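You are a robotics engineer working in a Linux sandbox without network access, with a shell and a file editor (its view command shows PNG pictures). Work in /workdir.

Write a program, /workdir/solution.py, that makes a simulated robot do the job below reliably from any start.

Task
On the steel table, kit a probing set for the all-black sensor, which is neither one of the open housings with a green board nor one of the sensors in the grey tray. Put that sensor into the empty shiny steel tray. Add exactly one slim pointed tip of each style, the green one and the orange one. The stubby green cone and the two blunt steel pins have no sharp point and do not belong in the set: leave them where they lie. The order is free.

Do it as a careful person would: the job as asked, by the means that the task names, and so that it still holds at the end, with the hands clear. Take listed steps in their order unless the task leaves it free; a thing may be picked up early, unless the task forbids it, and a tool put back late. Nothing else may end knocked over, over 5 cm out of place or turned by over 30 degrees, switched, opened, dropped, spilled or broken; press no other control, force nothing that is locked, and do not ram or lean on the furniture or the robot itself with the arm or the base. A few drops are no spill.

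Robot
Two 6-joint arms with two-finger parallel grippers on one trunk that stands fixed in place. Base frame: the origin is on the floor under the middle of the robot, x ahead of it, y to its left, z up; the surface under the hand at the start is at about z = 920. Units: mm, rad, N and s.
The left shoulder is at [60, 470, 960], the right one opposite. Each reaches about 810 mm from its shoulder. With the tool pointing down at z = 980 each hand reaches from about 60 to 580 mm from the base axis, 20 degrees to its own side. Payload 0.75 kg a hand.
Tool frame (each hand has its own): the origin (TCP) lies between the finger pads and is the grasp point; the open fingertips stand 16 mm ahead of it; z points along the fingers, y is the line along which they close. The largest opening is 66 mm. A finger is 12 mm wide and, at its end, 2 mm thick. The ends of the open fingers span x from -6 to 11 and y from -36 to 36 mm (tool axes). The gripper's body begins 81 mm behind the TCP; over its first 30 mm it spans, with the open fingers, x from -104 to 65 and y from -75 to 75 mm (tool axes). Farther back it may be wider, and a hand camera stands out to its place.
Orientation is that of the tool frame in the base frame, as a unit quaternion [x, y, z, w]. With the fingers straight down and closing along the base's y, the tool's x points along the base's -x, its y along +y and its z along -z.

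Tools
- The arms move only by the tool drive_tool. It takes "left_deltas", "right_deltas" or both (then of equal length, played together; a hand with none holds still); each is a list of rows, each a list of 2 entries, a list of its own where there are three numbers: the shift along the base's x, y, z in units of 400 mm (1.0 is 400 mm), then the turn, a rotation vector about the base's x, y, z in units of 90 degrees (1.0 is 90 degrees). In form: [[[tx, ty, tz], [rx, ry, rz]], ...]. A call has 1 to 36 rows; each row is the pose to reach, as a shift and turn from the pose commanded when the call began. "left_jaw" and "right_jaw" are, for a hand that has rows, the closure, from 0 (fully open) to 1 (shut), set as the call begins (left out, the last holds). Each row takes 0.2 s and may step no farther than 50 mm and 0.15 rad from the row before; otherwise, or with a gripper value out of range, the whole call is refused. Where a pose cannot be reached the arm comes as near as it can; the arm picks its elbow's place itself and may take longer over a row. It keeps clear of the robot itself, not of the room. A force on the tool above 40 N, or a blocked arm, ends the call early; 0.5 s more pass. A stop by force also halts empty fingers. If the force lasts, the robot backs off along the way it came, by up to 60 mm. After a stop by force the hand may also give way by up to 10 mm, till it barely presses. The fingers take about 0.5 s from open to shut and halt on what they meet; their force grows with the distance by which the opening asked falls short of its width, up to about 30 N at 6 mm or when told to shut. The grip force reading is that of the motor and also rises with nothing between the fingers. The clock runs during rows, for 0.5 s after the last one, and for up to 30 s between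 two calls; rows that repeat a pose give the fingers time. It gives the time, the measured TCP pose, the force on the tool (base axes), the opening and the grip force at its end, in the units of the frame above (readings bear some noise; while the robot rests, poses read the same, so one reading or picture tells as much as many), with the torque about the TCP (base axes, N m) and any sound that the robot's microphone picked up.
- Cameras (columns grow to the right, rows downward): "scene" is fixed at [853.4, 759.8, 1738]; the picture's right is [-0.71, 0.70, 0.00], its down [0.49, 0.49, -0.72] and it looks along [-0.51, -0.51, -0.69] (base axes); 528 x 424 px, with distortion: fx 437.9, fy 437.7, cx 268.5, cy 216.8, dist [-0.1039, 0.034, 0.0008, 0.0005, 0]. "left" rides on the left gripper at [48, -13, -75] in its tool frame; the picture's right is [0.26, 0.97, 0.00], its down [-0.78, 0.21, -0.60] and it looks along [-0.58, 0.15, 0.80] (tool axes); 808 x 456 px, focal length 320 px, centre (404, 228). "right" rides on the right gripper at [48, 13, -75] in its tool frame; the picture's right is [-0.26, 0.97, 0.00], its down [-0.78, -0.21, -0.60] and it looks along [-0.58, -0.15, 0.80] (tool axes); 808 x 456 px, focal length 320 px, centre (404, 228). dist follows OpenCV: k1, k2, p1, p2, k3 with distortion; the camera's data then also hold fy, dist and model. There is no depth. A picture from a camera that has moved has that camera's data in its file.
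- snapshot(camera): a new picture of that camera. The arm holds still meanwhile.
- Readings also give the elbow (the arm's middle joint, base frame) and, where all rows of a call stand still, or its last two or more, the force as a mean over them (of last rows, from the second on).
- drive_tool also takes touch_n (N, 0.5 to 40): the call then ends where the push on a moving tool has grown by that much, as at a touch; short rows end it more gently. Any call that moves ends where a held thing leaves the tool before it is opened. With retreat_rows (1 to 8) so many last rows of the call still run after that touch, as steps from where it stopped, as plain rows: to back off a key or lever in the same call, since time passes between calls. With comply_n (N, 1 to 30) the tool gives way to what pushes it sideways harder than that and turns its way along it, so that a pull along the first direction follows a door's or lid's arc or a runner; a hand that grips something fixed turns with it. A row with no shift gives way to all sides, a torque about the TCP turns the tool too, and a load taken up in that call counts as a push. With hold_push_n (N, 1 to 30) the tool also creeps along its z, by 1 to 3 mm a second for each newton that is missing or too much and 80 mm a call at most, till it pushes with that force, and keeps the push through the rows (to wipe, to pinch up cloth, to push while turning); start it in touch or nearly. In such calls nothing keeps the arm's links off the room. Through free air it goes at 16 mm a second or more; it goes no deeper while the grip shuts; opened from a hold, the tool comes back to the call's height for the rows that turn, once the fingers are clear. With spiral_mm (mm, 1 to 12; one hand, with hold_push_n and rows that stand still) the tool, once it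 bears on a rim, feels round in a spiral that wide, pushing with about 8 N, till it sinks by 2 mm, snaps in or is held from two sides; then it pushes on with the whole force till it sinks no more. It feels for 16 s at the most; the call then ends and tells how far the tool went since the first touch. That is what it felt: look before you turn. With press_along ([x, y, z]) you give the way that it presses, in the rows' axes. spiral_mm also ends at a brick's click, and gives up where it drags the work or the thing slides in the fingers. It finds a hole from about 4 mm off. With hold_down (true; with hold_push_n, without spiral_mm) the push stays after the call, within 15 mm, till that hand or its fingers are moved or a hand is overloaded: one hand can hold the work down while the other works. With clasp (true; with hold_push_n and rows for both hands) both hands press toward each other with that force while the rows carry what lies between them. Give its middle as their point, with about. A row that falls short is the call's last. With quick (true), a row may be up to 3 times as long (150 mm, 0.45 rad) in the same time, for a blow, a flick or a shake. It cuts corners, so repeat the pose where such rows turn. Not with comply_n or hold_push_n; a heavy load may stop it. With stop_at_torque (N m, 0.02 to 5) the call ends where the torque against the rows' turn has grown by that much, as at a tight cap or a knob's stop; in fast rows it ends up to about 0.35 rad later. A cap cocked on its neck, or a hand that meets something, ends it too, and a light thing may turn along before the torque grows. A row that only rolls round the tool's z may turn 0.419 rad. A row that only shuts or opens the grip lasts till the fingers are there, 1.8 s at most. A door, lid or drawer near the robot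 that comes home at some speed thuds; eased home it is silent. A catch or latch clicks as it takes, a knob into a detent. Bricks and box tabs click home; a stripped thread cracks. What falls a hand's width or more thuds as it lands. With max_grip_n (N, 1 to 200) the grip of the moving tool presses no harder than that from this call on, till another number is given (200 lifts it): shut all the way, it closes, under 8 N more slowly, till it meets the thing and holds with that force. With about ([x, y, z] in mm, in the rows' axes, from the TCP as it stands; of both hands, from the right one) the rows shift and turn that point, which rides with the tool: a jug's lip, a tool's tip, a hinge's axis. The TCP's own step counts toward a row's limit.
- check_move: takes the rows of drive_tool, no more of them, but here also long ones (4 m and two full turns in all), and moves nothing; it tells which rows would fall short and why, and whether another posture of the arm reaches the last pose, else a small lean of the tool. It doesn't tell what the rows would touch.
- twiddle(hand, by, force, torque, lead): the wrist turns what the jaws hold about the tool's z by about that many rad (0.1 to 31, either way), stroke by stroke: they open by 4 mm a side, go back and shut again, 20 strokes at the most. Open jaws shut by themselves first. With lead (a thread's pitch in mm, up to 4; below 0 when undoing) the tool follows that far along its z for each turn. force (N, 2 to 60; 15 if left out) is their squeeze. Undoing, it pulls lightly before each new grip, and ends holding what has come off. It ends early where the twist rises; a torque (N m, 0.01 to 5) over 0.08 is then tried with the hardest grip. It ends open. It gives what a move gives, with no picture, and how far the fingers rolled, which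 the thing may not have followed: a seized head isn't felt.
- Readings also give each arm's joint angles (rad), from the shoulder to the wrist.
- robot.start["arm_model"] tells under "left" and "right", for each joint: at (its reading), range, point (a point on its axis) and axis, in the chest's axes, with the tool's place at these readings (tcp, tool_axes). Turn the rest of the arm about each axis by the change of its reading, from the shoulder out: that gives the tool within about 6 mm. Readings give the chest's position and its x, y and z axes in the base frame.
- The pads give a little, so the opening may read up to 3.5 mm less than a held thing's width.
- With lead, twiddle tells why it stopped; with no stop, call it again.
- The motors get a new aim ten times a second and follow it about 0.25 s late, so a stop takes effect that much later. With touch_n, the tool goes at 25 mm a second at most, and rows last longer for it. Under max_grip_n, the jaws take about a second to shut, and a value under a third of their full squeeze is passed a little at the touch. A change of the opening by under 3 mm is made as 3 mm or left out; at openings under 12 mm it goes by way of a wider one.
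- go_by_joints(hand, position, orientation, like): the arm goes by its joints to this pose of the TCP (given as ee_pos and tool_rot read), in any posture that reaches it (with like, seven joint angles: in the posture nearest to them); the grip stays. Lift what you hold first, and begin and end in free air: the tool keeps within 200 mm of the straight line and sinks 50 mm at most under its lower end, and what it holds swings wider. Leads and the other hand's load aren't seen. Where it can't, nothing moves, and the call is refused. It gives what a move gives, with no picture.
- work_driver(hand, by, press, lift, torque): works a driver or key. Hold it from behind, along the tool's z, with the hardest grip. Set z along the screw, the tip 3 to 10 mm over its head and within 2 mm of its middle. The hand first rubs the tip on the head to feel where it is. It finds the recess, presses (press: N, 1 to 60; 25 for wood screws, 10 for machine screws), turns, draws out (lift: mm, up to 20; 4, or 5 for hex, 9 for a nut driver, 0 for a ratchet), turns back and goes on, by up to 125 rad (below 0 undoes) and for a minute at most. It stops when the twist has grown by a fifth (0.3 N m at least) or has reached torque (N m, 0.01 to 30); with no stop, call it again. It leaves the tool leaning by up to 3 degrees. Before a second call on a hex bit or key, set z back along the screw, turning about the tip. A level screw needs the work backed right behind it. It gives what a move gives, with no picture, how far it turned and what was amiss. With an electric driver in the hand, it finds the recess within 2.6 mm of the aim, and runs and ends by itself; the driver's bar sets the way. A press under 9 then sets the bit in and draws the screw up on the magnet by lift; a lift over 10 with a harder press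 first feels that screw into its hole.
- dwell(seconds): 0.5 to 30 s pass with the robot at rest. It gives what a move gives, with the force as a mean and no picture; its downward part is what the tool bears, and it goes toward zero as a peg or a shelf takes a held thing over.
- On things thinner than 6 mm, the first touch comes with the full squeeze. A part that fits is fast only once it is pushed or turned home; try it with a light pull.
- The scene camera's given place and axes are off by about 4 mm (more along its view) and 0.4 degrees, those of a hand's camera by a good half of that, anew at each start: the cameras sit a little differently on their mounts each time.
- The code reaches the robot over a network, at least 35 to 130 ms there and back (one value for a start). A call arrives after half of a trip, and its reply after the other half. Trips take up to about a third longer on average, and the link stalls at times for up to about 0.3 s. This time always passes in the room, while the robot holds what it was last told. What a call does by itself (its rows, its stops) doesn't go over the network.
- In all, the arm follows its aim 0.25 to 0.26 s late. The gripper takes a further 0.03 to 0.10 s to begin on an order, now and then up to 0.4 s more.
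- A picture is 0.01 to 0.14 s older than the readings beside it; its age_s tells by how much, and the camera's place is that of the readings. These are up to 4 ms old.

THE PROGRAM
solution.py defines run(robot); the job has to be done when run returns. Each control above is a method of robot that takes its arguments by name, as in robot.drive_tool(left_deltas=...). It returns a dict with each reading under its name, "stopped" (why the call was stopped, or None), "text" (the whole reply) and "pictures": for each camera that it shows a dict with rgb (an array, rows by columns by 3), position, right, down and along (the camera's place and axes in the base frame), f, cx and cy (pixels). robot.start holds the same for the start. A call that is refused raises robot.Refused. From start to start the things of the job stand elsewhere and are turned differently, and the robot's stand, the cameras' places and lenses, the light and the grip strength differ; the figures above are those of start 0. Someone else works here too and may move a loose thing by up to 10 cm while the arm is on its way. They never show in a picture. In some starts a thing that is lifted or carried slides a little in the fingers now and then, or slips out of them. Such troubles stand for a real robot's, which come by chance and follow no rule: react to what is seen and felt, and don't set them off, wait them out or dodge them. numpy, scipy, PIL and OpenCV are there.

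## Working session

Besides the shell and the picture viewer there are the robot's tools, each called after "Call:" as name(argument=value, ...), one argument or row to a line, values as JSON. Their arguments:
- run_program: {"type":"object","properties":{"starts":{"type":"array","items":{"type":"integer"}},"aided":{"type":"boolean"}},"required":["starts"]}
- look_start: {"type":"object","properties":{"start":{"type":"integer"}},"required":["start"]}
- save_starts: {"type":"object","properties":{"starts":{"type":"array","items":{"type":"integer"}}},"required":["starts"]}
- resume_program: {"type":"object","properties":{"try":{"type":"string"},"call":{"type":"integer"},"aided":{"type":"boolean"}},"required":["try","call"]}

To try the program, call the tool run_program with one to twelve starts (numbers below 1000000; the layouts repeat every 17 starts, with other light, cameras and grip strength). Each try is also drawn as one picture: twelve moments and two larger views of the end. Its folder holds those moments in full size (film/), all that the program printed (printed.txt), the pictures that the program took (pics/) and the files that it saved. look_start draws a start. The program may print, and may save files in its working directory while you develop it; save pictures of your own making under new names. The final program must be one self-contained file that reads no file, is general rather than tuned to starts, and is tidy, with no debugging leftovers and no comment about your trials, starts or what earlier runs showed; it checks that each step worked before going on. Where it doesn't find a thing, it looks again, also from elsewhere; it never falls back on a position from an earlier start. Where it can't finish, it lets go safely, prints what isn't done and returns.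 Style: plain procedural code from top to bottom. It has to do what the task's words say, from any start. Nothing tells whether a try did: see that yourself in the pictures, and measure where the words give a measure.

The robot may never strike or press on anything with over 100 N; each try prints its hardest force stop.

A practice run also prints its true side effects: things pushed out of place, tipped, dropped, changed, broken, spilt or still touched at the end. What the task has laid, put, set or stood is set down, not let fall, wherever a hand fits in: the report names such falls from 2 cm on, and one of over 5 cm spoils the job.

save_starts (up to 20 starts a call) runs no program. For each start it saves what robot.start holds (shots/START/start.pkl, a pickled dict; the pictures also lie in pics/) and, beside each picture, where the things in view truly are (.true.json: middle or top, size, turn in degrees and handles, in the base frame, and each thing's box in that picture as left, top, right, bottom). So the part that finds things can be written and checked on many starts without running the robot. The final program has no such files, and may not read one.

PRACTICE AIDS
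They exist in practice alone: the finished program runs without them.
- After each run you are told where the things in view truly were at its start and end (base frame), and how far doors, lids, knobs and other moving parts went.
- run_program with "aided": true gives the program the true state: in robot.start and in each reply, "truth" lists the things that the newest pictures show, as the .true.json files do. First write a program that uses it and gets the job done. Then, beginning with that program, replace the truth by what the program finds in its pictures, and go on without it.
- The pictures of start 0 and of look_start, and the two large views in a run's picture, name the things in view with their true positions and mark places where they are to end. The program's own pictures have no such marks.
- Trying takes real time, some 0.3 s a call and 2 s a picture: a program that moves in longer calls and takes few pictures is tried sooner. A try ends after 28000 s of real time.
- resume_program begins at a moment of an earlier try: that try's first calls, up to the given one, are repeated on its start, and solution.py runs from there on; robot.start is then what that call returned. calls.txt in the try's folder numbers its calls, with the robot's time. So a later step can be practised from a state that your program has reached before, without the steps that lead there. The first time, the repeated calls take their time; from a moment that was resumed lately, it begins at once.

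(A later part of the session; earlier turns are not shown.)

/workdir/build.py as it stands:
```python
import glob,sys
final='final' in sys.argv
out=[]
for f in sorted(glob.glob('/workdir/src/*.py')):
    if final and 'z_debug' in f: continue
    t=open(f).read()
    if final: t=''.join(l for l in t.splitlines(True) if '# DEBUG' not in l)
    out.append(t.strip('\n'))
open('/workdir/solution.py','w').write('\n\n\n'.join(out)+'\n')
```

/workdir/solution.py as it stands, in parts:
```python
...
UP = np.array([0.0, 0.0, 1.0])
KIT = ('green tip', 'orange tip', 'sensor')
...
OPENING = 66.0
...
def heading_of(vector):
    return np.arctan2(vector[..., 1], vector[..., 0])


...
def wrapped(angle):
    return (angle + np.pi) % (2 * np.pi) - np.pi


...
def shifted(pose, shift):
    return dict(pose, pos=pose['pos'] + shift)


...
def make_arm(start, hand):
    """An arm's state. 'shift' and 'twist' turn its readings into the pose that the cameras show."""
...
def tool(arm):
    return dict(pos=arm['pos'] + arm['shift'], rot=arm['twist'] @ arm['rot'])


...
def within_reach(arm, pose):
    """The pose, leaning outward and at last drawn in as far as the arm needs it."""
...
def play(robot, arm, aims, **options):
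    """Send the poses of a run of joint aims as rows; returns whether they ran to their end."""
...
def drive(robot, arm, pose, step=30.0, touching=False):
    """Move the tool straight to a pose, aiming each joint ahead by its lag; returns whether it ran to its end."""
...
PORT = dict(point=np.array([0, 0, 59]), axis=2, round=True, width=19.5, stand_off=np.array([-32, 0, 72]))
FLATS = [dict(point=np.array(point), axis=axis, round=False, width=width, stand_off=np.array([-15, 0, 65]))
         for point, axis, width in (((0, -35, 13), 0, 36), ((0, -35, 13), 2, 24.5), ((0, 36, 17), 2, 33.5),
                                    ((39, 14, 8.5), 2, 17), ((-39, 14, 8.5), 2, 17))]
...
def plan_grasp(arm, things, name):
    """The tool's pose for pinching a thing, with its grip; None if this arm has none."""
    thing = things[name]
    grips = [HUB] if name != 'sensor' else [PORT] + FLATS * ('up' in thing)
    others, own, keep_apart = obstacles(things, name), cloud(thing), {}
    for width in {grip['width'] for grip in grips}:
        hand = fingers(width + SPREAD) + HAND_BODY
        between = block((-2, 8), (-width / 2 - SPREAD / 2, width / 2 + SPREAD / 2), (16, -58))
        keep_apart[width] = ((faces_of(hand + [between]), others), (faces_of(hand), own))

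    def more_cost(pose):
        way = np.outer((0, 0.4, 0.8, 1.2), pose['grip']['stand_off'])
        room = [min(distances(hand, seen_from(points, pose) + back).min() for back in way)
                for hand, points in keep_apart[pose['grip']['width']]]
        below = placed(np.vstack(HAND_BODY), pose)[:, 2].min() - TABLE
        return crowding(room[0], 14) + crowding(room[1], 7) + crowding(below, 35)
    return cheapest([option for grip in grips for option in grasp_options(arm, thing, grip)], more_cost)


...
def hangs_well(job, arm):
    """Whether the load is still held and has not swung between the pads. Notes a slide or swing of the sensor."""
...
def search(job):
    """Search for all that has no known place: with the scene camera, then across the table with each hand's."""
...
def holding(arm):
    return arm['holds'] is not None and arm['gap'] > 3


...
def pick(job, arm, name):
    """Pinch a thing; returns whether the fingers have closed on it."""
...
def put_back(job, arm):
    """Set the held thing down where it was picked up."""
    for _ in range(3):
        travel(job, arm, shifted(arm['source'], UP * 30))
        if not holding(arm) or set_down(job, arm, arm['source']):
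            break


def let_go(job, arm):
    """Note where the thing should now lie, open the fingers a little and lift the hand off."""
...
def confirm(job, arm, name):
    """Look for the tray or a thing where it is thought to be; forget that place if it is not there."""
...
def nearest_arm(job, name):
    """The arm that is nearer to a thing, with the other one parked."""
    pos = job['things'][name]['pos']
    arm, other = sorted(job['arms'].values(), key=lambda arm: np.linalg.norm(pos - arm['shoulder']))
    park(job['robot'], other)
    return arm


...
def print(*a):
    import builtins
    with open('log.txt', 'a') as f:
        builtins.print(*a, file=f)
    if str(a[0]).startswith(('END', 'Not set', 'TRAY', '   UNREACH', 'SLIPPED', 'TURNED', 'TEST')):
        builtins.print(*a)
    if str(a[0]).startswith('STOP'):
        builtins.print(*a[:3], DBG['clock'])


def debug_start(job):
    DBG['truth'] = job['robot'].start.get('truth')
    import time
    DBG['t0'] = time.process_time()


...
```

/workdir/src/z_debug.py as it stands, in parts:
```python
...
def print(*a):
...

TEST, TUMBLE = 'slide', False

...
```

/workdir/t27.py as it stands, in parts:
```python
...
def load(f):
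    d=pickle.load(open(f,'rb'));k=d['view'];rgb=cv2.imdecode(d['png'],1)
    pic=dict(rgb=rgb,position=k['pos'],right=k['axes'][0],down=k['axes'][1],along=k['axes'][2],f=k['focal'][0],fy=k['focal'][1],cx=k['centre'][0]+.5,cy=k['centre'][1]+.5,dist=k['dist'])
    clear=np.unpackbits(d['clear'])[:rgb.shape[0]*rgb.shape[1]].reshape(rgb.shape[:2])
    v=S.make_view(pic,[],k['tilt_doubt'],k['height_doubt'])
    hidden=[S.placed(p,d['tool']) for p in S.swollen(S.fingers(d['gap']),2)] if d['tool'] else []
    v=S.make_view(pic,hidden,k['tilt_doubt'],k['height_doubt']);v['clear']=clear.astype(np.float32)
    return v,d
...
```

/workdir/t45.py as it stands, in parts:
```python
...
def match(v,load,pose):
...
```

```bash
cd /workdir && sed -i "s/^TEST, TUMBLE = 'slide'/TEST, TUMBLE = 'rim'/" src/z_debug.py && python build.py
```

```text
(no output)
```

Call:
run_program(
  starts=[4022,4023,4024,4025,4026],
)

```text
start 4022: the program ran to its end; ended at 324 s after 171 calls; force stops 0; side effects: none; picture: runs/034_start4022/film.png
truly, at the start (base frame, mm): pressure sensor middle [647.0, 174.0, 957.0], turned 70.0 degrees; steel tray middle [375.0, -17.0, 945.0], turned -68.0 degrees; dosing nozzle middle [510.0, -217.0, 927.0], turned 0.0 degrees; dosing nozzle middle [410.0, -217.0, 927.0], turned 0.0 degrees; tumbling cone middle [625.0, -24.0, 932.0], turned -160.0 degrees; eight millimetre gauge pin middle [631.0, -213.0, 925.0], turned 0.0 degrees; nine millimetre gauge pin middle [371.0, 177.0, 926.0], turned 0.0 degrees
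truly, at the end (base frame, mm): pressure sensor middle [367.0, 21.0, 961.0], turned 48.0 degrees; steel tray middle [370.0, 6.0, 945.0], turned -64.0 degrees; dosing nozzle middle [426.0, -34.0, 931.0], turned -86.0 degrees; dosing nozzle middle [362.0, -55.0, 931.0], turned -71.0 degrees; tumbling cone middle [625.0, -24.0, 932.0], turned -160.0 degrees; eight millimetre gauge pin middle [631.0, -213.0, 925.0], turned 0.0 degrees; nine millimetre gauge pin middle [371.0, 177.0, 926.0], turned 0.0 degrees; staked housing middle [590.0, -485.0, 937.0], turned -95.0 degrees; returned sensor middle [590.0, -660.0, 961.0], turned 1.0 degrees
TEST off by [-15.  37.   0.] in tool [ 30.  15. -23.]
TURNED in the grip True [ 9. 45.  2.] slide -17.1 144.5
END [1, 1, 3] looks 65 clock 323.7 force 35 cpu 42 [[-33.0, 29.0], [-37.0, -30.0], [22.0, 2.0]]

start 4023: the program ran to its end; ended at 157 s after 83 calls; force stops 0; side effects: none; picture: runs/034_start4023/film.png
truly, at the start (base frame, mm): pressure sensor middle [634.0, 251.0, 957.0], turned -77.0 degrees; steel tray middle [430.0, 37.0, 945.0], turned 163.0 degrees; dosing nozzle middle [510.0, -117.0, 927.0], turned 0.0 degrees; dosing nozzle middle [410.0, -117.0, 927.0], turned 0.0 degrees; tumbling cone middle [602.0, 74.0, 932.0], turned -168.0 degrees; eight millimetre gauge pin middle [631.0, -113.0, 925.0], turned 0.0 degrees; nine millimetre gauge pin middle [371.0, 277.0, 926.0], turned 0.0 degrees
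truly, at the end (base frame, mm): pressure sensor middle [489.0, -1.0, 961.0], turned -87.0 degrees; steel tray middle [445.0, 29.0, 945.0], turned 164.0 degrees; dosing nozzle middle [411.0, 86.0, 931.0], turned -14.0 degrees; dosing nozzle middle [384.0, 8.0, 931.0], turned -14.0 degrees; tumbling cone middle [602.0, 74.0, 932.0], turned -168.0 degrees; eight millimetre gauge pin middle [631.0, -113.0, 925.0], turned 0.0 degrees; nine millimetre gauge pin middle [371.0, 277.0, 926.0], turned 0.0 degrees; returned sensor middle [590.0, -560.0, 961.0], turned 1.0 degrees; staked housing middle [590.0, -385.0, 937.0], turned -95.0 degrees; returned sensor middle [710.0, -560.0, 961.0], turned 2.0 degrees; incoming tray middle [710.0, -560.0, 930.0], turned 0.0 degrees
TEST off by [ 38. -11.   0.] in tool [-32.  13.  20.]
TURNED in the grip False [-2.  1. -6.] slide 16.6 134.5
END [1, 1, 1] looks 31 clock 157.1 force 33 cpu 23 [[71.0, 47.0], [71.0, -40.0], [-26.0, 8.0]]

start 4024: the program ran to its end; ended at 180 s after 93 calls; force stops 0; side effects: none; picture: runs/034_start4024/film.png
truly, at the start (base frame, mm): pressure sensor middle [544.0, 265.0, 957.0], turned -49.0 degrees; steel tray middle [447.0, 28.0, 945.0], turned -28.0 degrees; dosing nozzle middle [560.0, -167.0, 927.0], turned 0.0 degrees; dosing nozzle middle [460.0, -167.0, 927.0], turned 0.0 degrees; tumbling cone middle [674.0, -50.0, 932.0], turned -5.0 degrees; eight millimetre gauge pin middle [681.0, -163.0, 925.0], turned 0.0 degrees; nine millimetre gauge pin middle [421.0, 227.0, 926.0], turned 0.0 degrees
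truly, at the end (base frame, mm): pressure sensor middle [485.0, 24.0, 961.0], turned -87.0 degrees; steel tray middle [457.0, 26.0, 945.0], turned -30.0 degrees; dosing nozzle middle [379.0, 28.0, 931.0], turned -33.0 degrees; dosing nozzle middle [402.0, 36.0, 931.0], turned -30.0 degrees; tumbling cone middle [674.0, -50.0, 932.0], turned -5.0 degrees; eight millimetre gauge pin middle [681.0, -163.0, 925.0], turned 0.0 degrees; nine millimetre gauge pin middle [421.0, 227.0, 926.0], turned 0.0 degrees; staked housing middle [640.0, -435.0, 937.0], turned -95.0 degrees; returned sensor middle [640.0, -610.0, 961.0], turned 1.0 degrees
TEST off by [ 38. -20.   0.] in tool [-33.  16.  22.]
END [1, 1, 1] looks 36 clock 180.0 force 30 cpu 27 [[55.0, 32.0], [74.0, 49.0], [-24.0, -12.0]]

start 4025: the program ran to its end; ended at 218 s after 117 calls; force stops 0; side effects: none; picture: runs/034_start4025/film.png
truly, at the start (base frame, mm): pressure sensor middle [606.0, 195.0, 957.0], turned 177.0 degrees; steel tray middle [384.0, 104.0, 945.0], turned -170.0 degrees; dosing nozzle middle [560.0, -67.0, 927.0], turned 0.0 degrees; dosing nozzle middle [460.0, -67.0, 927.0], turned 0.0 degrees; tumbling cone middle [754.0, -71.0, 932.0], turned 148.0 degrees; eight millimetre gauge pin middle [681.0, -63.0, 925.0], turned 0.0 degrees; nine millimetre gauge pin middle [421.0, 327.0, 926.0], turned 0.0 degrees
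truly, at the end (base frame, mm): pressure sensor middle [417.0, 93.0, 961.0], turned -177.0 degrees; steel tray middle [383.0, 95.0, 945.0], turned -170.0 degrees; dosing nozzle middle [288.0, 136.0, 931.0], turned -166.0 degrees; dosing nozzle middle [325.0, 63.0, 931.0], turned 15.0 degrees; tumbling cone middle [754.0, -71.0, 932.0], turned 148.0 degrees; eight millimetre gauge pin middle [681.0, -63.0, 925.0], turned 0.0 degrees; nine millimetre gauge pin middle [421.0, 327.0, 926.0], turned 0.0 degrees; returned sensor middle [640.0, -510.0, 961.0], turned 1.0 degrees; staked housing middle [640.0, -335.0, 937.0], turned -95.0 degrees
STOP left stopped in row 7 (left hand): the held thing left the tool; the commanded pose is now the measured one 127.5
SLIPPED sensor [ 492.  202. 1066.]
TEST off by [  9. -52.   0.] in tool [-36. -31.  23.]
END [1, 1, 2] looks 43 clock 218.4 force 31 cpu 34 [[-74.0, -30.0], [-98.0, 49.0], [22.0, -4.0]]

start 4026: the program ran to its end; ended at 210 s after 114 calls; force stops 0; side effects: none; picture: runs/034_start4026/film.png
truly, at the start (base frame, mm): pressure sensor middle [596.0, 168.0, 957.0], turned -66.0 degrees; steel tray middle [390.0, -122.0, 945.0], turned 6.0 degrees; dosing nozzle middle [560.0, -267.0, 927.0], turned 0.0 degrees; dosing nozzle middle [460.0, -267.0, 927.0], turned 0.0 degrees; tumbling cone middle [685.0, -122.0, 932.0], turned -59.0 degrees; eight millimetre gauge pin middle [681.0, -263.0, 925.0], turned 0.0 degrees; nine millimetre gauge pin middle [421.0, 127.0, 926.0], turned 0.0 degrees
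truly, at the end (base frame, mm): pressure sensor middle [376.0, -112.0, 961.0], turned -111.0 degrees; steel tray middle [396.0, -123.0, 945.0], turned 5.0 degrees; dosing nozzle middle [461.0, -68.0, 931.0], turned -31.0 degrees; dosing nozzle middle [459.0, -142.0, 931.0], turned -23.0 degrees; tumbling cone middle [685.0, -122.0, 932.0], turned -59.0 degrees; eight millimetre gauge pin middle [681.0, -263.0, 925.0], turned 0.0 degrees; nine millimetre gauge pin middle [421.0, 127.0, 926.0], turned 0.0 degrees; staked housing middle [640.0, -535.0, 937.0], turned -95.0 degrees; returned sensor middle [640.0, -710.0, 961.0], turned 1.0 degrees
STOP left stopped in row 6 (left hand): the held thing left the tool; the commanded pose is now the measured one 128.8
SLIPPED sensor [ 603.  174. 1046.]
TURNED in the grip False [-5.  2.  3.] slide 7.6 164.5
TEST off by [  6. -60.   0.] in tool [-42. -25.  35.]
   UNREACHABLE [ 362. -105. 1075.]
END [1, 1, 2] looks 42 clock 210.4 force 33 cpu 31 [[60.0, -39.0], [65.0, 34.0], [-14.0, 12.0]]
```

```bash
cd /workdir && sed -i "s/^TEST, TUMBLE = 'rim'/TEST, TUMBLE = ''/" src/z_debug.py && cat > t47.py <<'E'
import glob,re,numpy as np,pickle
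import solution as S
rows=[]
for f in sorted(glob.glob('runs/*/log.txt')):
    L=open(f).read().split('\n')
    for i,l in enumerate(L):
        m=re.match(r'\s+gripped sensor ([\d.]+) \[(.*)\]',l)
        if not m: continue
        rest=[]
        for x in L[i+1:]:
            rest.append(x)
            if 'let go' in x: break
        t='\n'.join(rest)
        if 'TEST drop' in t or 'TEST slide' in t: continue
        pre=t.split('TEST')[0]
        n=int([re.match(r'\s+look (\d+)',x) for x in L[:i] if x.startswith('  look')][-1][1])
        try: d=pickle.load(open(f.replace('log.txt',f'look{n:02d}.pkl'),'rb'))
        except Exception: continue
        s=d['found'] or d['known']
        if 'up' in s: continue
        R=s['rot'].T@d['tool']['rot']
        hd=np.degrees(S.heading_of(R[:,2]))%360
        lift=[x for x in rest if 'move' in x or 'STOP' in x][0]
        rows.append((round(hd),'SLIP' if 'left the tool' in pre else 'slide' if 'grip False' in t else '',round(np.degrees(np.arcsin(R[2,1])),1),float(m[1]),m[2],f[5:-8],int(f.split('start')[1].split('/')[0])%17))
for lo in range(0,360,10):
    rs=sorted(r for r in rows if lo<=r[0]<lo+10)
    if rs: print(lo,len(rs),' '.join(f"{r[0]}{r[1]}(L{r[6]},{r[3]})" for r in rs))
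E
python t47.py; python - <<'E'
import glob,os
from collections import defaultdict
c=defaultdict(list)
for f in sorted(glob.glob('/workdir/runs/*/calls.txt')):
    d=os.path.dirname(f)
    if os.path.exists(d+'/log.txt') or int(os.path.basename(d)[:3])<12: continue
    c[int(d.split('start')[1])%17].append(open(f).read().count('dwell'))
print(sorted(c.items()))
E
```

```text
10 3 13(L9,17.1) 18(L12,17.9) 18(L2,17.6)
20 12 20(L6,18.0) 20(L2,17.6) 20(L2,17.7) 21(L2,17.6) 21(L2,17.8) 26(L12,17.3) 28(L12,16.9) 29(L12,17.3) 29(L12,17.3) 29(L12,17.3) 29(L12,17.3) 29(L12,17.3)
30 20 30(L6,17.1) 30(L12,17.4) 30(L6,17.1) 30(L12,17.2) 30(L12,17.4) 30(L2,17.6) 31(L6,17.3) 31(L6,17.2) 31(L6,17.3) 32(L2,17.3) 34(L14,17.1) 34slide(L14,17.2) 35(L14,17.0) 35SLIP(L14,17.3) 36(L14,17.3) 36(L14,17.3) 36(L14,17.2) 36SLIP(L14,17.3) 37(L14,17.2) 37SLIP(L14,17.2)
40 11 41SLIP(L7,17.4) 42(L7,17.3) 43(L3,17.3) 45(L7,17.4) 45SLIP(L7,17.4) 47(L7,17.7) 48SLIP(L7,17.8) 48SLIP(L7,17.8) 49(L7,17.6) 49(L7,17.7) 49SLIP(L7,17.7)
50 7 51(L7,17.6) 55(L11,17.6) 56(L11,17.8) 56(L11,17.9) 56(L11,17.7) 57(L11,17.9) 57slide(L11,17.4)
60 14 62(L3,16.3) 63(L0,16.8) 63(L3,17.3) 64(L3,17.4) 64(L3,17.7) 64(L3,17.4) 64(L7,17.5) 65(L3,17.2) 65(L0,17.3) 65(L0,17.4) 66(L3,17.2) 66(L0,17.1) 67(L0,16.6) 69(L0,17.1)
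70 1 73(L3,16.9)
90 1 98(L16,17.4)
100 6 102(L16,17.2) 102(L16,17.3) 103(L16,17.3) 105(L16,17.2) 105SLIP(L16,16.9) 107(L16,17.2)
110 5 112(L4,17.2) 112SLIP(L16,17.2) 113(L9,16.7) 115(L9,17.3) 116(L9,17.3)
120 2 121SLIP(L9,16.5) 123(L9,17.7)
130 3 132SLIP(L9,17.3) 133(L13,17.5) 137(L1,17.2)
140 12 140(L1,17.1) 142(L1,17.2) 144(L1,17.1) 144(L1,17.1) 144(L1,17.1) 144(L1,17.1) 145(L1,17.1) 145SLIP(L1,17.1) 146(L10,17.2) 148SLIP(L15,17.1) 149(L15,16.7) 149(L15,17.1)
150 14 151(L13,16.5) 152(L13,17.5) 152(L13,17.5) 152(L13,17.7) 152SLIP(L13,17.8) 153(L15,17.3) 153(L13,17.7) 154(L13,17.6) 154SLIP(L15,17.4) 158(L15,17.7) 158SLIP(L15,17.7) 159(L15,17.8) 159(L15,18.0) 159SLIP(L9,16.7)
160 4 160(L15,16.8) 161(L15,17.7) 162(L11,17.7) 169(L9,17.0)
180 4 188(L4,17.5) 189(L4,17.6) 189(L4,17.0) 189(L4,17.5)
190 1 190(L4,17.6)
200 1 205(L14,17.6)
220 1 223(L13,17.5)
250 5 256(L10,17.2) 257(L10,17.3) 258(L10,17.3) 258(L5,17.0) 259(L10,17.2)
260 9 260(L10,17.3) 260(L10,15.9) 260SLIP(L10,17.2) 263(L5,17.4) 264(L5,17.1) 264(L5,17.4) 265(L5,17.7) 265(L5,17.6) 265(L5,17.6)
270 6 276(L8,17.7) 277(L8,17.7) 277(L8,17.7) 278(L8,17.4) 278(L8,17.5) 278(L8,17.6)
280 1 280(L8,17.0)
300 1 301(L5,17.7)
310 1 318(L7,17.2)
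[(0, [0, 0]), (1, [0]), (2, [1, 0]), (3, [0, 0]), (4, [0, 0]), (5, [0, 0]), (6, [0, 2]), (7, [0, 0]), (8, [0, 0]), (9, [0, 0]), (10, [0, 0]), (11, [0, 0, 1]), (12, [0, 0, 1]), (13, [0, 0, 0]), (14, [0, 0]), (15, [0, 0]), (16, [0, 0, 0])]
```

```bash
cd /workdir && python build.py && cat > lifts.py <<'E'


_options = grasp_options
WANT = [0]


def grasp_options(arm, thing, grip):
    return [(cost, pose) for cost, pose in _options(arm, thing, grip)
            if abs(wrapped(4 * (heading_of(pose['rot'][:, 2] @ thing['rot']) - WANT[0]))) / 4 < 0.1]


def run(robot):
    import builtins
    things = dict.fromkeys(('tray',) + KIT)
    arms = {hand: make_arm(robot.start, hand) for hand in ('left', 'right')}
    job = dict(robot=robot, arms=arms, things=things, misled={name: [] for name in things},
               tries=dict.fromkeys(KIT, 0), fallen=set(), lost=set())
    debug_start(job)
    search(job)
    arm = nearest_arm(job, 'sensor')
    confirm(job, arm, 'tray')
    out = []
    for k in range(12):
        WANT[0] = np.pi / 4 * ((k + int(robot.start['right_ee_pos'][0] * 10)) % 2)
        if things['sensor'] is None or not confirm(job, arm, 'sensor') or not pick(job, arm, 'sensor'):
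            out.append('-')
            continue
        held = arm['holds']
        text = f"{np.degrees(heading_of(held['rot'][2])) % 360:.0f}:"
        up = within_reach(arm, shifted(tool(arm), UP * 80))
        drive(robot, arm, up, 20) and drive(robot, arm, shifted(up, np.array([-60, 60, 0]))) and drive(robot, arm, up)
        if holding(arm):
            hangs_well(job, arm)
            text += f"{np.linalg.norm(arm['holds']['pos'] - held['pos']):.0f}"
            put_back(job, arm)
        out.append(text + ('' if holding(arm) else 'SLIP'))
        let_go(job, arm)
    builtins.print(' '.join(out))
E
cat lifts.py >> solution.py && sed -i "s/if str(a\[0\]).startswith(('END'.*/if False:/; s/if str(a\[0\]).startswith('STOP'):/if False:/" solution.py
```

```text
(no output)
```

Call:
run_program(
  starts=[4009,4026,4004,1044,4027,4028],
)

```text
start 4009: the program ran to its end; ended at 402 s after 242 calls; force stops 0; side effects: none; picture: runs/035_start4009/film.png
truly, at the start (base frame, mm): pressure sensor middle [596.0, 168.0, 957.0], turned -66.0 degrees; steel tray middle [390.0, -122.0, 945.0], turned 6.0 degrees; dosing nozzle middle [560.0, -267.0, 927.0], turned 0.0 degrees; dosing nozzle middle [460.0, -267.0, 927.0], turned 0.0 degrees; tumbling cone middle [685.0, -122.0, 932.0], turned -59.0 degrees; eight millimetre gauge pin middle [681.0, -263.0, 925.0], turned 0.0 degrees; nine millimetre gauge pin middle [421.0, 127.0, 926.0], turned 0.0 degrees
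truly, at the end (base frame, mm): pressure sensor middle [615.0, 159.0, 957.0], turned -49.0 degrees; steel tray middle [390.0, -122.0, 945.0], turned 6.0 degrees; dosing nozzle middle [560.0, -267.0, 927.0], turned 0.0 degrees; dosing nozzle middle [460.0, -267.0, 927.0], turned 0.0 degrees; tumbling cone middle [685.0, -122.0, 932.0], turned -59.0 degrees; eight millimetre gauge pin middle [681.0, -263.0, 925.0], turned 0.0 degrees; nine millimetre gauge pin middle [421.0, 127.0, 926.0], turned 0.0 degrees; long harness plug middle [818.0, 333.0, 930.0], turned -125.0 degrees; harness wire middle [906.0, 274.0, 925.0]; staked housing middle [640.0, -535.0, 937.0], turned -95.0 degrees; long harness coil middle [988.0, 111.0, 934.0], turned -38.0 degrees; short harness coil middle [913.0, -101.0, 927.0], turned -50.0 degrees; returned sensor middle [640.0, -710.0, 961.0], turned 1.0 degrees
356:0 49:0 7:0 42:0 1:0 40:0 1:0 47:0 357:0 48:0 2:0 39:0

start 4026: the program ran to its end; ended at 410 s after 259 calls; force stops 0; side effects: none; picture: runs/035_start4026/film.png
truly, at the start (base frame, mm): pressure sensor middle [596.0, 168.0, 957.0], turned -66.0 degrees; steel tray middle [390.0, -122.0, 945.0], turned 6.0 degrees; dosing nozzle middle [560.0, -267.0, 927.0], turned 0.0 degrees; dosing nozzle middle [460.0, -267.0, 927.0], turned 0.0 degrees; tumbling cone middle [685.0, -122.0, 932.0], turned -59.0 degrees; eight millimetre gauge pin middle [681.0, -263.0, 925.0], turned 0.0 degrees; nine millimetre gauge pin middle [421.0, 127.0, 926.0], turned 0.0 degrees
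truly, at the end (base frame, mm): pressure sensor middle [517.0, 186.0, 957.0], turned -55.0 degrees; steel tray middle [390.0, -122.0, 945.0], turned 6.0 degrees; dosing nozzle middle [560.0, -267.0, 927.0], turned 0.0 degrees; dosing nozzle middle [460.0, -267.0, 927.0], turned 0.0 degrees; tumbling cone middle [685.0, -122.0, 932.0], turned -59.0 degrees; eight millimetre gauge pin middle [681.0, -263.0, 925.0], turned 0.0 degrees; nine millimetre gauge pin middle [421.0, 127.0, 926.0], turned 0.0 degrees; long harness plug middle [818.0, 333.0, 930.0], turned -125.0 degrees; staked housing middle [640.0, -535.0, 937.0], turned -95.0 degrees; harness wire middle [906.0, 274.0, 925.0]; returned sensor middle [640.0, -710.0, 961.0], turned 1.0 degrees
355:0 49:SLIP 3:0 41:SLIP 359:0 40:0 357:0 39:0 359:SLIP 43:0 2:0 41:0

start 4004: the program ran to its end; ended at 418 s after 238 calls; force stops 0; side effects: none; picture: runs/035_start4004/film.png
truly, at the start (base frame, mm): pressure sensor middle [600.0, 216.0, 957.0], turned -144.0 degrees; steel tray middle [490.0, -64.0, 945.0], turned 86.0 degrees; dosing nozzle middle [510.0, -217.0, 927.0], turned 0.0 degrees; dosing nozzle middle [410.0, -217.0, 927.0], turned 0.0 degrees; tumbling cone middle [632.0, -132.0, 932.0], turned -54.0 degrees; eight millimetre gauge pin middle [631.0, -213.0, 925.0], turned 0.0 degrees; nine millimetre gauge pin middle [371.0, 177.0, 926.0], turned 0.0 degrees
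truly, at the end (base frame, mm): pressure sensor middle [549.0, 176.0, 957.0], turned -127.0 degrees; steel tray middle [490.0, -64.0, 945.0], turned 86.0 degrees; dosing nozzle middle [510.0, -217.0, 927.0], turned 0.0 degrees; dosing nozzle middle [410.0, -217.0, 927.0], turned 0.0 degrees; tumbling cone middle [632.0, -132.0, 932.0], turned -54.0 degrees; eight millimetre gauge pin middle [631.0, -213.0, 925.0], turned 0.0 degrees; nine millimetre gauge pin middle [371.0, 177.0, 926.0], turned 0.0 degrees; long harness plug middle [768.0, 383.0, 930.0], turned -125.0 degrees; staked housing middle [590.0, -485.0, 937.0], turned -95.0 degrees; returned sensor middle [590.0, -660.0, 961.0], turned 1.0 degrees; harness wire middle [856.0, 324.0, 925.0]; short harness coil middle [863.0, -51.0, 927.0], turned -50.0 degrees; long harness coil middle [938.0, 161.0, 934.0], turned -38.0 degrees; staked housing middle [730.0, -515.0, 937.0], turned -94.0 degrees
134:0 88:0 138:0 90:0 131:SLIP 90:0 139:0 88:SLIP 132:0 94:0 135:0 87:0

start 1044: the program ran to its end; ended at 383 s after 209 calls; force stops 0; side effects: none; picture: runs/035_start1044/film.png
truly, at the start (base frame, mm): pressure sensor middle [472.0, 136.0, 957.0], turned -89.0 degrees; steel tray middle [398.0, -86.0, 945.0], turned 0.0 degrees; dosing nozzle middle [510.0, -217.0, 927.0], turned 0.0 degrees; dosing nozzle middle [410.0, -217.0, 927.0], turned 0.0 degrees; tumbling cone middle [704.0, 5.0, 932.0], turned 102.0 degrees; eight millimetre gauge pin middle [631.0, -213.0, 925.0], turned 0.0 degrees; nine millimetre gauge pin middle [371.0, 177.0, 926.0], turned 0.0 degrees; staked housing middle [590.0, -485.0, 937.0], turned -95.0 degrees
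truly, at the end (base frame, mm): pressure sensor middle [441.0, 147.0, 957.0], turned -78.0 degrees; steel tray middle [398.0, -86.0, 945.0], turned 0.0 degrees; dosing nozzle middle [510.0, -217.0, 927.0], turned 0.0 degrees; dosing nozzle middle [410.0, -217.0, 927.0], turned 0.0 degrees; tumbling cone middle [704.0, 5.0, 932.0], turned 102.0 degrees; eight millimetre gauge pin middle [631.0, -213.0, 925.0], turned 0.0 degrees; nine millimetre gauge pin middle [371.0, 177.0, 926.0], turned 0.0 degrees; staked housing middle [590.0, -485.0, 937.0], turned -95.0 degrees; returned sensor middle [590.0, -660.0, 961.0], turned 1.0 degrees; long harness plug middle [768.0, 383.0, 930.0], turned -125.0 degrees; staked housing middle [730.0, -515.0, 937.0], turned -94.0 degrees
88:0 49:SLIP 1:SLIP 50:0 86:0 44:0 2:0 41:0 358:SLIP 45:SLIP 1:0 42:0

start 4027: the program ran to its end; ended at 382 s after 227 calls; force stops 0; side effects: none; picture: runs/035_start4027/film.png
truly, at the start (base frame, mm): pressure sensor middle [619.0, 207.0, 957.0], turned 179.0 degrees; steel tray middle [460.0, 50.0, 945.0], turned 0.0 degrees; dosing nozzle middle [510.0, -117.0, 927.0], turned 0.0 degrees; dosing nozzle middle [410.0, -117.0, 927.0], turned 0.0 degrees; tumbling cone middle [664.0, 99.0, 932.0], turned 119.0 degrees; eight millimetre gauge pin middle [631.0, -113.0, 925.0], turned 0.0 degrees; nine millimetre gauge pin middle [371.0, 277.0, 926.0], turned 0.0 degrees
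truly, at the end (base frame, mm): pressure sensor middle [572.0, 241.0, 957.0], turned 176.0 degrees; steel tray middle [460.0, 50.0, 945.0], turned 0.0 degrees; dosing nozzle middle [510.0, -117.0, 927.0], turned 0.0 degrees; dosing nozzle middle [410.0, -117.0, 927.0], turned 0.0 degrees; tumbling cone middle [664.0, 99.0, 932.0], turned 119.0 degrees; eight millimetre gauge pin middle [631.0, -113.0, 925.0], turned 0.0 degrees; returned sensor middle [590.0, -560.0, 961.0], turned 1.0 degrees; staked housing middle [590.0, -385.0, 937.0], turned -95.0 degrees; long harness plug middle [768.0, 483.0, 930.0], turned -125.0 degrees; harness wire middle [856.0, 424.0, 925.0]; short harness coil middle [863.0, 49.0, 927.0], turned -50.0 degrees; long harness coil middle [938.0, 261.0, 934.0], turned -38.0 degrees; returned sensor middle [710.0, -560.0, 961.0], turned 2.0 degrees; incoming tray middle [710.0, -560.0, 930.0], turned 0.0 degrees; harness wire middle [853.0, -63.0, 924.0]; staked housing middle [730.0, -415.0, 937.0], turned -94.0 degrees
140:0 178:0 140:0 178:0 139:6 180:0 131:0 181:SLIP 139:0 182:0 139:SLIP 184:0

start 4028: the program ran to its end; ended at 383 s after 226 calls; force stops 0; side effects: none; picture: runs/035_start4028/film.png
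truly, at the start (base frame, mm): pressure sensor middle [645.0, 291.0, 957.0], turned -123.0 degrees; steel tray middle [366.0, 11.0, 945.0], turned 99.0 degrees; dosing nozzle middle [510.0, -167.0, 927.0], turned 0.0 degrees; dosing nozzle middle [410.0, -167.0, 927.0], turned 0.0 degrees; tumbling cone middle [531.0, -63.0, 932.0], turned -122.0 degrees; eight millimetre gauge pin middle [631.0, -163.0, 925.0], turned 0.0 degrees; nine millimetre gauge pin middle [371.0, 227.0, 926.0], turned 0.0 degrees; staked housing middle [590.0, -435.0, 937.0], turned -95.0 degrees
truly, at the end (base frame, mm): pressure sensor middle [634.0, 296.0, 957.0], turned -168.0 degrees; steel tray middle [366.0, 11.0, 945.0], turned 99.0 degrees; dosing nozzle middle [510.0, -167.0, 927.0], turned 0.0 degrees; dosing nozzle middle [410.0, -167.0, 927.0], turned 0.0 degrees; tumbling cone middle [531.0, -63.0, 932.0], turned -122.0 degrees; eight millimetre gauge pin middle [631.0, -163.0, 925.0], turned 0.0 degrees; nine millimetre gauge pin middle [371.0, 227.0, 926.0], turned 0.0 degrees; long harness plug middle [768.0, 433.0, 930.0], turned -125.0 degrees; harness wire middle [856.0, 374.0, 925.0]; staked housing middle [590.0, -435.0, 937.0], turned -95.0 degrees; returned sensor middle [590.0, -610.0, 961.0], turned 1.0 degrees; long harness coil middle [938.0, 211.0, 934.0], turned -38.0 degrees; short harness coil middle [863.0, -1.0, 927.0], turned -50.0 degrees; returned sensor middle [710.0, -610.0, 961.0], turned 2.0 degrees; staked housing middle [730.0, -465.0, 937.0], turned -94.0 degrees; incoming tray middle [710.0, -610.0, 930.0], turned 0.0 degrees
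134:0 96:0 132:SLIP 94:0 131:0 97:0 132:0 94:0 129:0 92:SLIP 132:SLIP 173:0
```

```bash
cd /workdir && python - <<'E'
s=open('lifts.py').read()
s=s[s.index('def run'):]
s=s.replace("""        WANT[0] = np.pi / 4 * ((k + int(robot.start['right_ee_pos'][0] * 10)) % 2)
""","""        z, SQUEEZE[0] = VARIANTS[(k + int(robot.start['right_ee_pos'][0] * 10)) % len(VARIANTS)]
        PORT['point'] = np.array([0, 0, z])
        PORT['stand_off'] = np.array([-32, 0, 72 + 59 - z])
""").replace("""f"{np.degrees(heading_of(held['rot'][2])) % 360:.0f}:\"""","""f"{z}/{SQUEEZE[0]}/{arm['gap']}:\"""").replace('range(12)','range(15)')
head='''

VARIANTS = [(47, 0), (59, 14), (47, 16)]
SQUEEZE = [0]
_fingers = set_fingers


def set_fingers(robot, arm, gap):
    _fingers(robot, arm, gap or SQUEEZE[0])


'''
open('lifts2.py','w').write(head+s)
E
cat > mk.sh <<'E'
python build.py && cat $1 >> solution.py && sed -i "s/if str(a\[0\]).startswith(('END'.*/if False:/; s/if str(a\[0\]).startswith('STOP'):/if False:/" solution.py
E
sh mk.sh lifts2.py && python -c "import solution"
```

```text
(no output)
```

Call:
run_program(
  starts=[4026,4004,1044,4027,4028],
)

```text
start 4026: the program ran to its end; ended at 483 s after 300 calls; force stops 0; side effects: none; picture: runs/036_start4026/film.png
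truly, at the start (base frame, mm): pressure sensor middle [596.0, 168.0, 957.0], turned -66.0 degrees; steel tray middle [390.0, -122.0, 945.0], turned 6.0 degrees; dosing nozzle middle [560.0, -267.0, 927.0], turned 0.0 degrees; dosing nozzle middle [460.0, -267.0, 927.0], turned 0.0 degrees; tumbling cone middle [685.0, -122.0, 932.0], turned -59.0 degrees; eight millimetre gauge pin middle [681.0, -263.0, 925.0], turned 0.0 degrees; nine millimetre gauge pin middle [421.0, 127.0, 926.0], turned 0.0 degrees
truly, at the end (base frame, mm): pressure sensor middle [596.0, 135.0, 957.0], turned -65.0 degrees; steel tray middle [390.0, -122.0, 945.0], turned 6.0 degrees; dosing nozzle middle [560.0, -267.0, 927.0], turned 0.0 degrees; dosing nozzle middle [460.0, -267.0, 927.0], turned 0.0 degrees; tumbling cone middle [685.0, -122.0, 932.0], turned -59.0 degrees; eight millimetre gauge pin middle [681.0, -263.0, 925.0], turned 0.0 degrees; nine millimetre gauge pin middle [421.0, 127.0, 926.0], turned 0.0 degrees; long harness plug middle [818.0, 333.0, 930.0], turned -125.0 degrees; harness wire middle [906.0, 274.0, 925.0]; staked housing middle [640.0, -535.0, 937.0], turned -95.0 degrees; short harness coil middle [913.0, -101.0, 927.0], turned -50.0 degrees; long harness coil middle [988.0, 111.0, 934.0], turned -38.0 degrees; returned sensor middle [640.0, -710.0, 961.0], turned 1.0 degrees
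47/0/17.2:0 59/14/17.2:11 47/16/17.7:0 47/0/17.2:0 59/14/17.5:0 47/16/17.7:0 47/0/17.7:0 59/14/17.7:0 47/16/17.9:0 47/0/17.5:0 59/14/17.7:7 47/16/17.7:0 47/0/17.2:0 59/14/17.5:0 47/16/17.7:0

start 4004: the program ran to its end; ended at 524 s after 321 calls; force stops 0; side effects: none; picture: runs/036_start4004/film.png
truly, at the start (base frame, mm): pressure sensor middle [600.0, 216.0, 957.0], turned -144.0 degrees; steel tray middle [490.0, -64.0, 945.0], turned 86.0 degrees; dosing nozzle middle [510.0, -217.0, 927.0], turned 0.0 degrees; dosing nozzle middle [410.0, -217.0, 927.0], turned 0.0 degrees; tumbling cone middle [632.0, -132.0, 932.0], turned -54.0 degrees; eight millimetre gauge pin middle [631.0, -213.0, 925.0], turned 0.0 degrees; nine millimetre gauge pin middle [371.0, 177.0, 926.0], turned 0.0 degrees
truly, at the end (base frame, mm): pressure sensor middle [632.0, 223.0, 957.0], turned -165.0 degrees; steel tray middle [490.0, -64.0, 945.0], turned 86.0 degrees; dosing nozzle middle [510.0, -217.0, 927.0], turned 0.0 degrees; dosing nozzle middle [410.0, -217.0, 927.0], turned 0.0 degrees; tumbling cone middle [632.0, -132.0, 932.0], turned -54.0 degrees; eight millimetre gauge pin middle [631.0, -213.0, 925.0], turned 0.0 degrees; nine millimetre gauge pin middle [371.0, 177.0, 926.0], turned 0.0 degrees; long harness plug middle [768.0, 383.0, 930.0], turned -125.0 degrees; harness wire middle [856.0, 324.0, 925.0]; staked housing middle [590.0, -485.0, 937.0], turned -95.0 degrees; long harness coil middle [938.0, 161.0, 934.0], turned -38.0 degrees; returned sensor middle [590.0, -660.0, 961.0], turned 1.0 degrees; short harness coil middle [863.0, -51.0, 927.0], turned -50.0 degrees; staked housing middle [730.0, -515.0,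 937.0], turned -94.0 degrees
47/0/17.0:0 59/14/17.3:0 47/16/17.6:0 47/0/17.0:0 59/14/17.6:0 47/16/17.6:0 47/0/17.0:0 59/14/17.8:0 47/16/17.8:0 47/0/17.0:0 59/14/17.6:0 47/16/17.8:0 47/0/17.0:0 59/14/17.3:0 47/16/17.6:0

start 1044: the program ran to its end; ended at 538 s after 313 calls; force stops 0; side effects: none; picture: runs/036_start1044/film.png
truly, at the start (base frame, mm): pressure sensor middle [472.0, 136.0, 957.0], turned -89.0 degrees; steel tray middle [398.0, -86.0, 945.0], turned 0.0 degrees; dosing nozzle middle [510.0, -217.0, 927.0], turned 0.0 degrees; dosing nozzle middle [410.0, -217.0, 927.0], turned 0.0 degrees; tumbling cone middle [704.0, 5.0, 932.0], turned 102.0 degrees; eight millimetre gauge pin middle [631.0, -213.0, 925.0], turned 0.0 degrees; nine millimetre gauge pin middle [371.0, 177.0, 926.0], turned 0.0 degrees; staked housing middle [590.0, -485.0, 937.0], turned -95.0 degrees
truly, at the end (base frame, mm): pressure sensor middle [474.0, 124.0, 957.0], turned -40.0 degrees; steel tray middle [398.0, -86.0, 945.0], turned 0.0 degrees; dosing nozzle middle [510.0, -217.0, 927.0], turned 0.0 degrees; dosing nozzle middle [410.0, -217.0, 927.0], turned 0.0 degrees; tumbling cone middle [704.0, 5.0, 932.0], turned 102.0 degrees; eight millimetre gauge pin middle [631.0, -213.0, 925.0], turned 0.0 degrees; nine millimetre gauge pin middle [371.0, 177.0, 926.0], turned 0.0 degrees; staked housing middle [590.0, -485.0, 937.0], turned -95.0 degrees; returned sensor middle [590.0, -660.0, 961.0], turned 1.0 degrees; long harness plug middle [768.0, 383.0, 930.0], turned -125.0 degrees; short harness coil middle [863.0, -51.0, 927.0], turned -50.0 degrees; harness wire middle [856.0, 324.0, 925.0]; staked housing middle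 [730.0, -515.0, 937.0], turned -94.0 degrees
59/14/18.0:0 47/16/18.0:0 47/0/17.3:SLIP 59/14/17.5:0 47/16/18.0:0 47/0/17.5:0 59/14/17.5:0 47/16/18.0:0 47/0/17.3:0 59/14/17.5:0 47/16/18.0:0 47/0/17.3:0 59/14/17.5:0 47/16/17.8:0 47/0/17.3:0

start 4027: the program ran to its end; ended at 489 s after 305 calls; force stops 0; side effects: none; picture: runs/036_start4027/film.png
truly, at the start (base frame, mm): pressure sensor middle [619.0, 207.0, 957.0], turned 179.0 degrees; steel tray middle [460.0, 50.0, 945.0], turned 0.0 degrees; dosing nozzle middle [510.0, -117.0, 927.0], turned 0.0 degrees; dosing nozzle middle [410.0, -117.0, 927.0], turned 0.0 degrees; tumbling cone middle [664.0, 99.0, 932.0], turned 119.0 degrees; eight millimetre gauge pin middle [631.0, -113.0, 925.0], turned 0.0 degrees; nine millimetre gauge pin middle [371.0, 277.0, 926.0], turned 0.0 degrees
truly, at the end (base frame, mm): pressure sensor middle [646.0, 238.0, 957.0], turned 172.0 degrees; steel tray middle [460.0, 50.0, 945.0], turned 0.0 degrees; dosing nozzle middle [510.0, -117.0, 927.0], turned 0.0 degrees; dosing nozzle middle [410.0, -117.0, 927.0], turned 0.0 degrees; tumbling cone middle [664.0, 99.0, 932.0], turned 119.0 degrees; eight millimetre gauge pin middle [631.0, -113.0, 925.0], turned 0.0 degrees; nine millimetre gauge pin middle [371.0, 277.0, 926.0], turned 0.0 degrees; long harness plug middle [768.0, 483.0, 930.0], turned -125.0 degrees; harness wire middle [856.0, 424.0, 925.0]; short harness coil middle [863.0, 49.0, 927.0], turned -50.0 degrees; long harness coil middle [938.0, 261.0, 934.0], turned -38.0 degrees; returned sensor middle [590.0, -560.0, 961.0], turned 1.0 degrees; staked housing middle [590.0, -385.0, 937.0], turned -95.0 degrees; harness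 wire middle [853.0, -63.0, 924.0]; harness wire middle [893.0, -42.0, 925.0]; returned sensor middle [710.0, -560.0, 961.0], turned 2.0 degrees
47/0/17.6:SLIP 59/14/17.3:0 47/16/17.9:0 47/0/17.0:SLIP 59/14/17.9:0 47/16/18.2:0 47/0/17.6:0 59/14/17.6:0 47/16/17.9:0 47/0/17.6:0 59/14/17.9:0 47/16/17.9:0 47/0/17.6:0 59/14/17.9:0 47/16/17.9:0

start 4028: the program ran to its end; ended at 506 s after 301 calls; force stops 0; side effects: none; picture: runs/036_start4028/film.png
truly, at the start (base frame, mm): pressure sensor middle [645.0, 291.0, 957.0], turned -123.0 degrees; steel tray middle [366.0, 11.0, 945.0], turned 99.0 degrees; dosing nozzle middle [510.0, -167.0, 927.0], turned 0.0 degrees; dosing nozzle middle [410.0, -167.0, 927.0], turned 0.0 degrees; tumbling cone middle [531.0, -63.0, 932.0], turned -122.0 degrees; eight millimetre gauge pin middle [631.0, -163.0, 925.0], turned 0.0 degrees; nine millimetre gauge pin middle [371.0, 227.0, 926.0], turned 0.0 degrees; staked housing middle [590.0, -435.0, 937.0], turned -95.0 degrees
truly, at the end (base frame, mm): pressure sensor middle [574.0, 273.0, 957.0], turned -172.0 degrees; steel tray middle [366.0, 11.0, 945.0], turned 99.0 degrees; dosing nozzle middle [510.0, -167.0, 927.0], turned 0.0 degrees; dosing nozzle middle [410.0, -167.0, 927.0], turned 0.0 degrees; tumbling cone middle [531.0, -63.0, 932.0], turned -122.0 degrees; eight millimetre gauge pin middle [631.0, -163.0, 925.0], turned 0.0 degrees; nine millimetre gauge pin middle [371.0, 227.0, 926.0], turned 0.0 degrees; long harness plug middle [768.0, 433.0, 930.0], turned -125.0 degrees; harness wire middle [856.0, 374.0, 925.0]; staked housing middle [590.0, -435.0, 937.0], turned -95.0 degrees; returned sensor middle [590.0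, -610.0, 961.0], turned 1.0 degrees; long harness coil middle [938.0, 211.0, 934.0], turned -38.0 degrees; short harness coil middle [863.0, -1.0, 927.0], turned -50.0 degrees; returned sensor middle [710.0, -610.0, 961.0], turned 2.0 degrees; staked housing middle [730.0, -465.0, 937.0], turned -94.0 degrees; incoming tray middle [710.0, -610.0, 930.0], turned 0.0 degrees
47/0/17.3:SLIP 59/14/17.8:0 47/16/17.8:0 47/0/17.6:0 59/14/17.8:0 47/16/17.9:0 47/0/17.1:0 59/14/17.6:0 47/16/17.6:0 47/0/17.1:0 59/14/17.4:14 47/16/17.9:0 47/0/17.4:0 59/14/17.6:23 47/16/17.8:0
```

```bash
cd /workdir && cat > t48.py <<'E'
import glob,re,sys
for d in sorted(glob.glob(f'runs/{sys.argv[1]}_*')):
    tags=[t for t in open(d+'/printed.txt').read().split() if ':' in t]
    parts=open(d+'/log.txt').read().split('gripped sensor')[1:]
    out=[]
    for t,p in zip(tags,parts):
        p=p.split('let go')
        out.append(t.replace('SLIP','')+('LOST' if 'left the tool' in p[0] else '')+('?' if 'NONE' in p[0] else '')+'>'+p[1].split()[0])
    print(d[5:],len(tags),len(parts),' '.join(sorted(out)))
E
python t48.py 036
```

```text
036_start1044 15 15 47/0/17.3:0>17.3 47/0/17.3:0>17.3 47/0/17.3:0>17.3 47/0/17.3:LOST>0.0 47/0/17.5:0>17.5 47/16/17.8:0>17.8 47/16/18.0:0>17.8 47/16/18.0:0>17.8 47/16/18.0:0>18.0 47/16/18.0:0>18.0 59/14/17.5:0>17.5 59/14/17.5:0>17.5 59/14/17.5:0>17.5 59/14/17.5:0LOST?>14.4 59/14/18.0:0LOST?>13.9
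036_start4004 15 15 47/0/17.0:0>17.0 47/0/17.0:0>17.0 47/0/17.0:0>17.0 47/0/17.0:0>17.0 47/0/17.0:0>17.0 47/16/17.6:0>17.6 47/16/17.6:0>17.6 47/16/17.6:0>17.6 47/16/17.8:0>17.8 47/16/17.8:0>17.8 59/14/17.3:0>17.3 59/14/17.3:0>17.3 59/14/17.6:0>17.3 59/14/17.6:0>17.6 59/14/17.8:0>17.8
036_start4026 15 15 47/0/17.2:0>17.2 47/0/17.2:0>17.2 47/0/17.2:0>17.2 47/0/17.5:0>17.5 47/0/17.7:0>17.7 47/16/17.7:0>17.7 47/16/17.7:0>17.7 47/16/17.7:0>17.7 47/16/17.7:0LOST?>16.3 47/16/17.9:0>17.9 59/14/17.2:11>17.5 59/14/17.5:0>17.5 59/14/17.5:0>17.5 59/14/17.7:0>17.7 59/14/17.7:7>17.5
036_start4027 15 15 47/0/17.0:LOST>0.0 47/0/17.6:0>17.0 47/0/17.6:0>17.3 47/0/17.6:0>17.6 47/0/17.6:LOST>0.0 47/16/17.9:0>17.6 47/16/17.9:0>17.9 47/16/17.9:0?>17.6 47/16/17.9:0LOST?>14.7 47/16/18.2:0>18.2 59/14/17.3:0>17.3 59/14/17.6:0>17.3 59/14/17.9:0>17.6 59/14/17.9:0>17.6 59/14/17.9:0>17.9
036_start4028 15 15 47/0/17.1:0>17.1 47/0/17.1:0>17.1 47/0/17.3:LOST>0.0 47/0/17.4:0>17.3 47/0/17.6:0>17.3 47/16/17.6:0>17.6 47/16/17.8:0>17.8 47/16/17.8:0>17.8 47/16/17.9:0>17.6 47/16/17.9:0>17.9 59/14/17.4:14>17.3 59/14/17.6:0>17.4 59/14/17.6:23>17.3 59/14/17.8:0>17.8 59/14/17.8:0>17.8
```

```bash
cd /workdir && python - <<'E'
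s=open('lifts.py').read()
s=s[s.index('def run'):]
s=s.replace("""        WANT[0] = np.pi / 4 * ((k + int(robot.start['right_ee_pos'][0] * 10)) % 2)
""","""        tag, GRIP[0], SQUEEZE[0] = VARIANTS[k % len(VARIANTS)]
""").replace("""f"{np.degrees(heading_of(held['rot'][2])) % 360:.0f}:\"""","""f"{tag}/{arm['gap']}:\"""").replace('range(12)','range(16)')
head='''

PORT['point'], PORT['stand_off'] = np.array([0, 0, 50]), np.array([-32, 0, 81])
VARIANTS = [('flat', dict(FLATS[0], point=np.array([0, -31, 14])), 200), ('port', PORT, 9)]
SQUEEZE, GRIP = [0], [0]


def set_fingers(robot, arm, gap):
    if abs(arm['gap'] - gap) > 3 or gap == 0:
        play(robot, arm, [arm['aim']] * (3 if gap else 6), max_grip_n=200 if gap else SQUEEZE[0], **{arm['hand'] + '_jaw': float(1 - gap / OPENING)})


'''
open('lifts3.py','w').write(head+s)
E
sh mk.sh lifts3.py && sed -i "s/else \[PORT\] + FLATS \* ('up' in thing)/else GRIP/" solution.py && grep -n "else GRIP" solution.py && python -c "import solution"
```

```text
845:    grips = [HUB] if name != 'sensor' else GRIP
```

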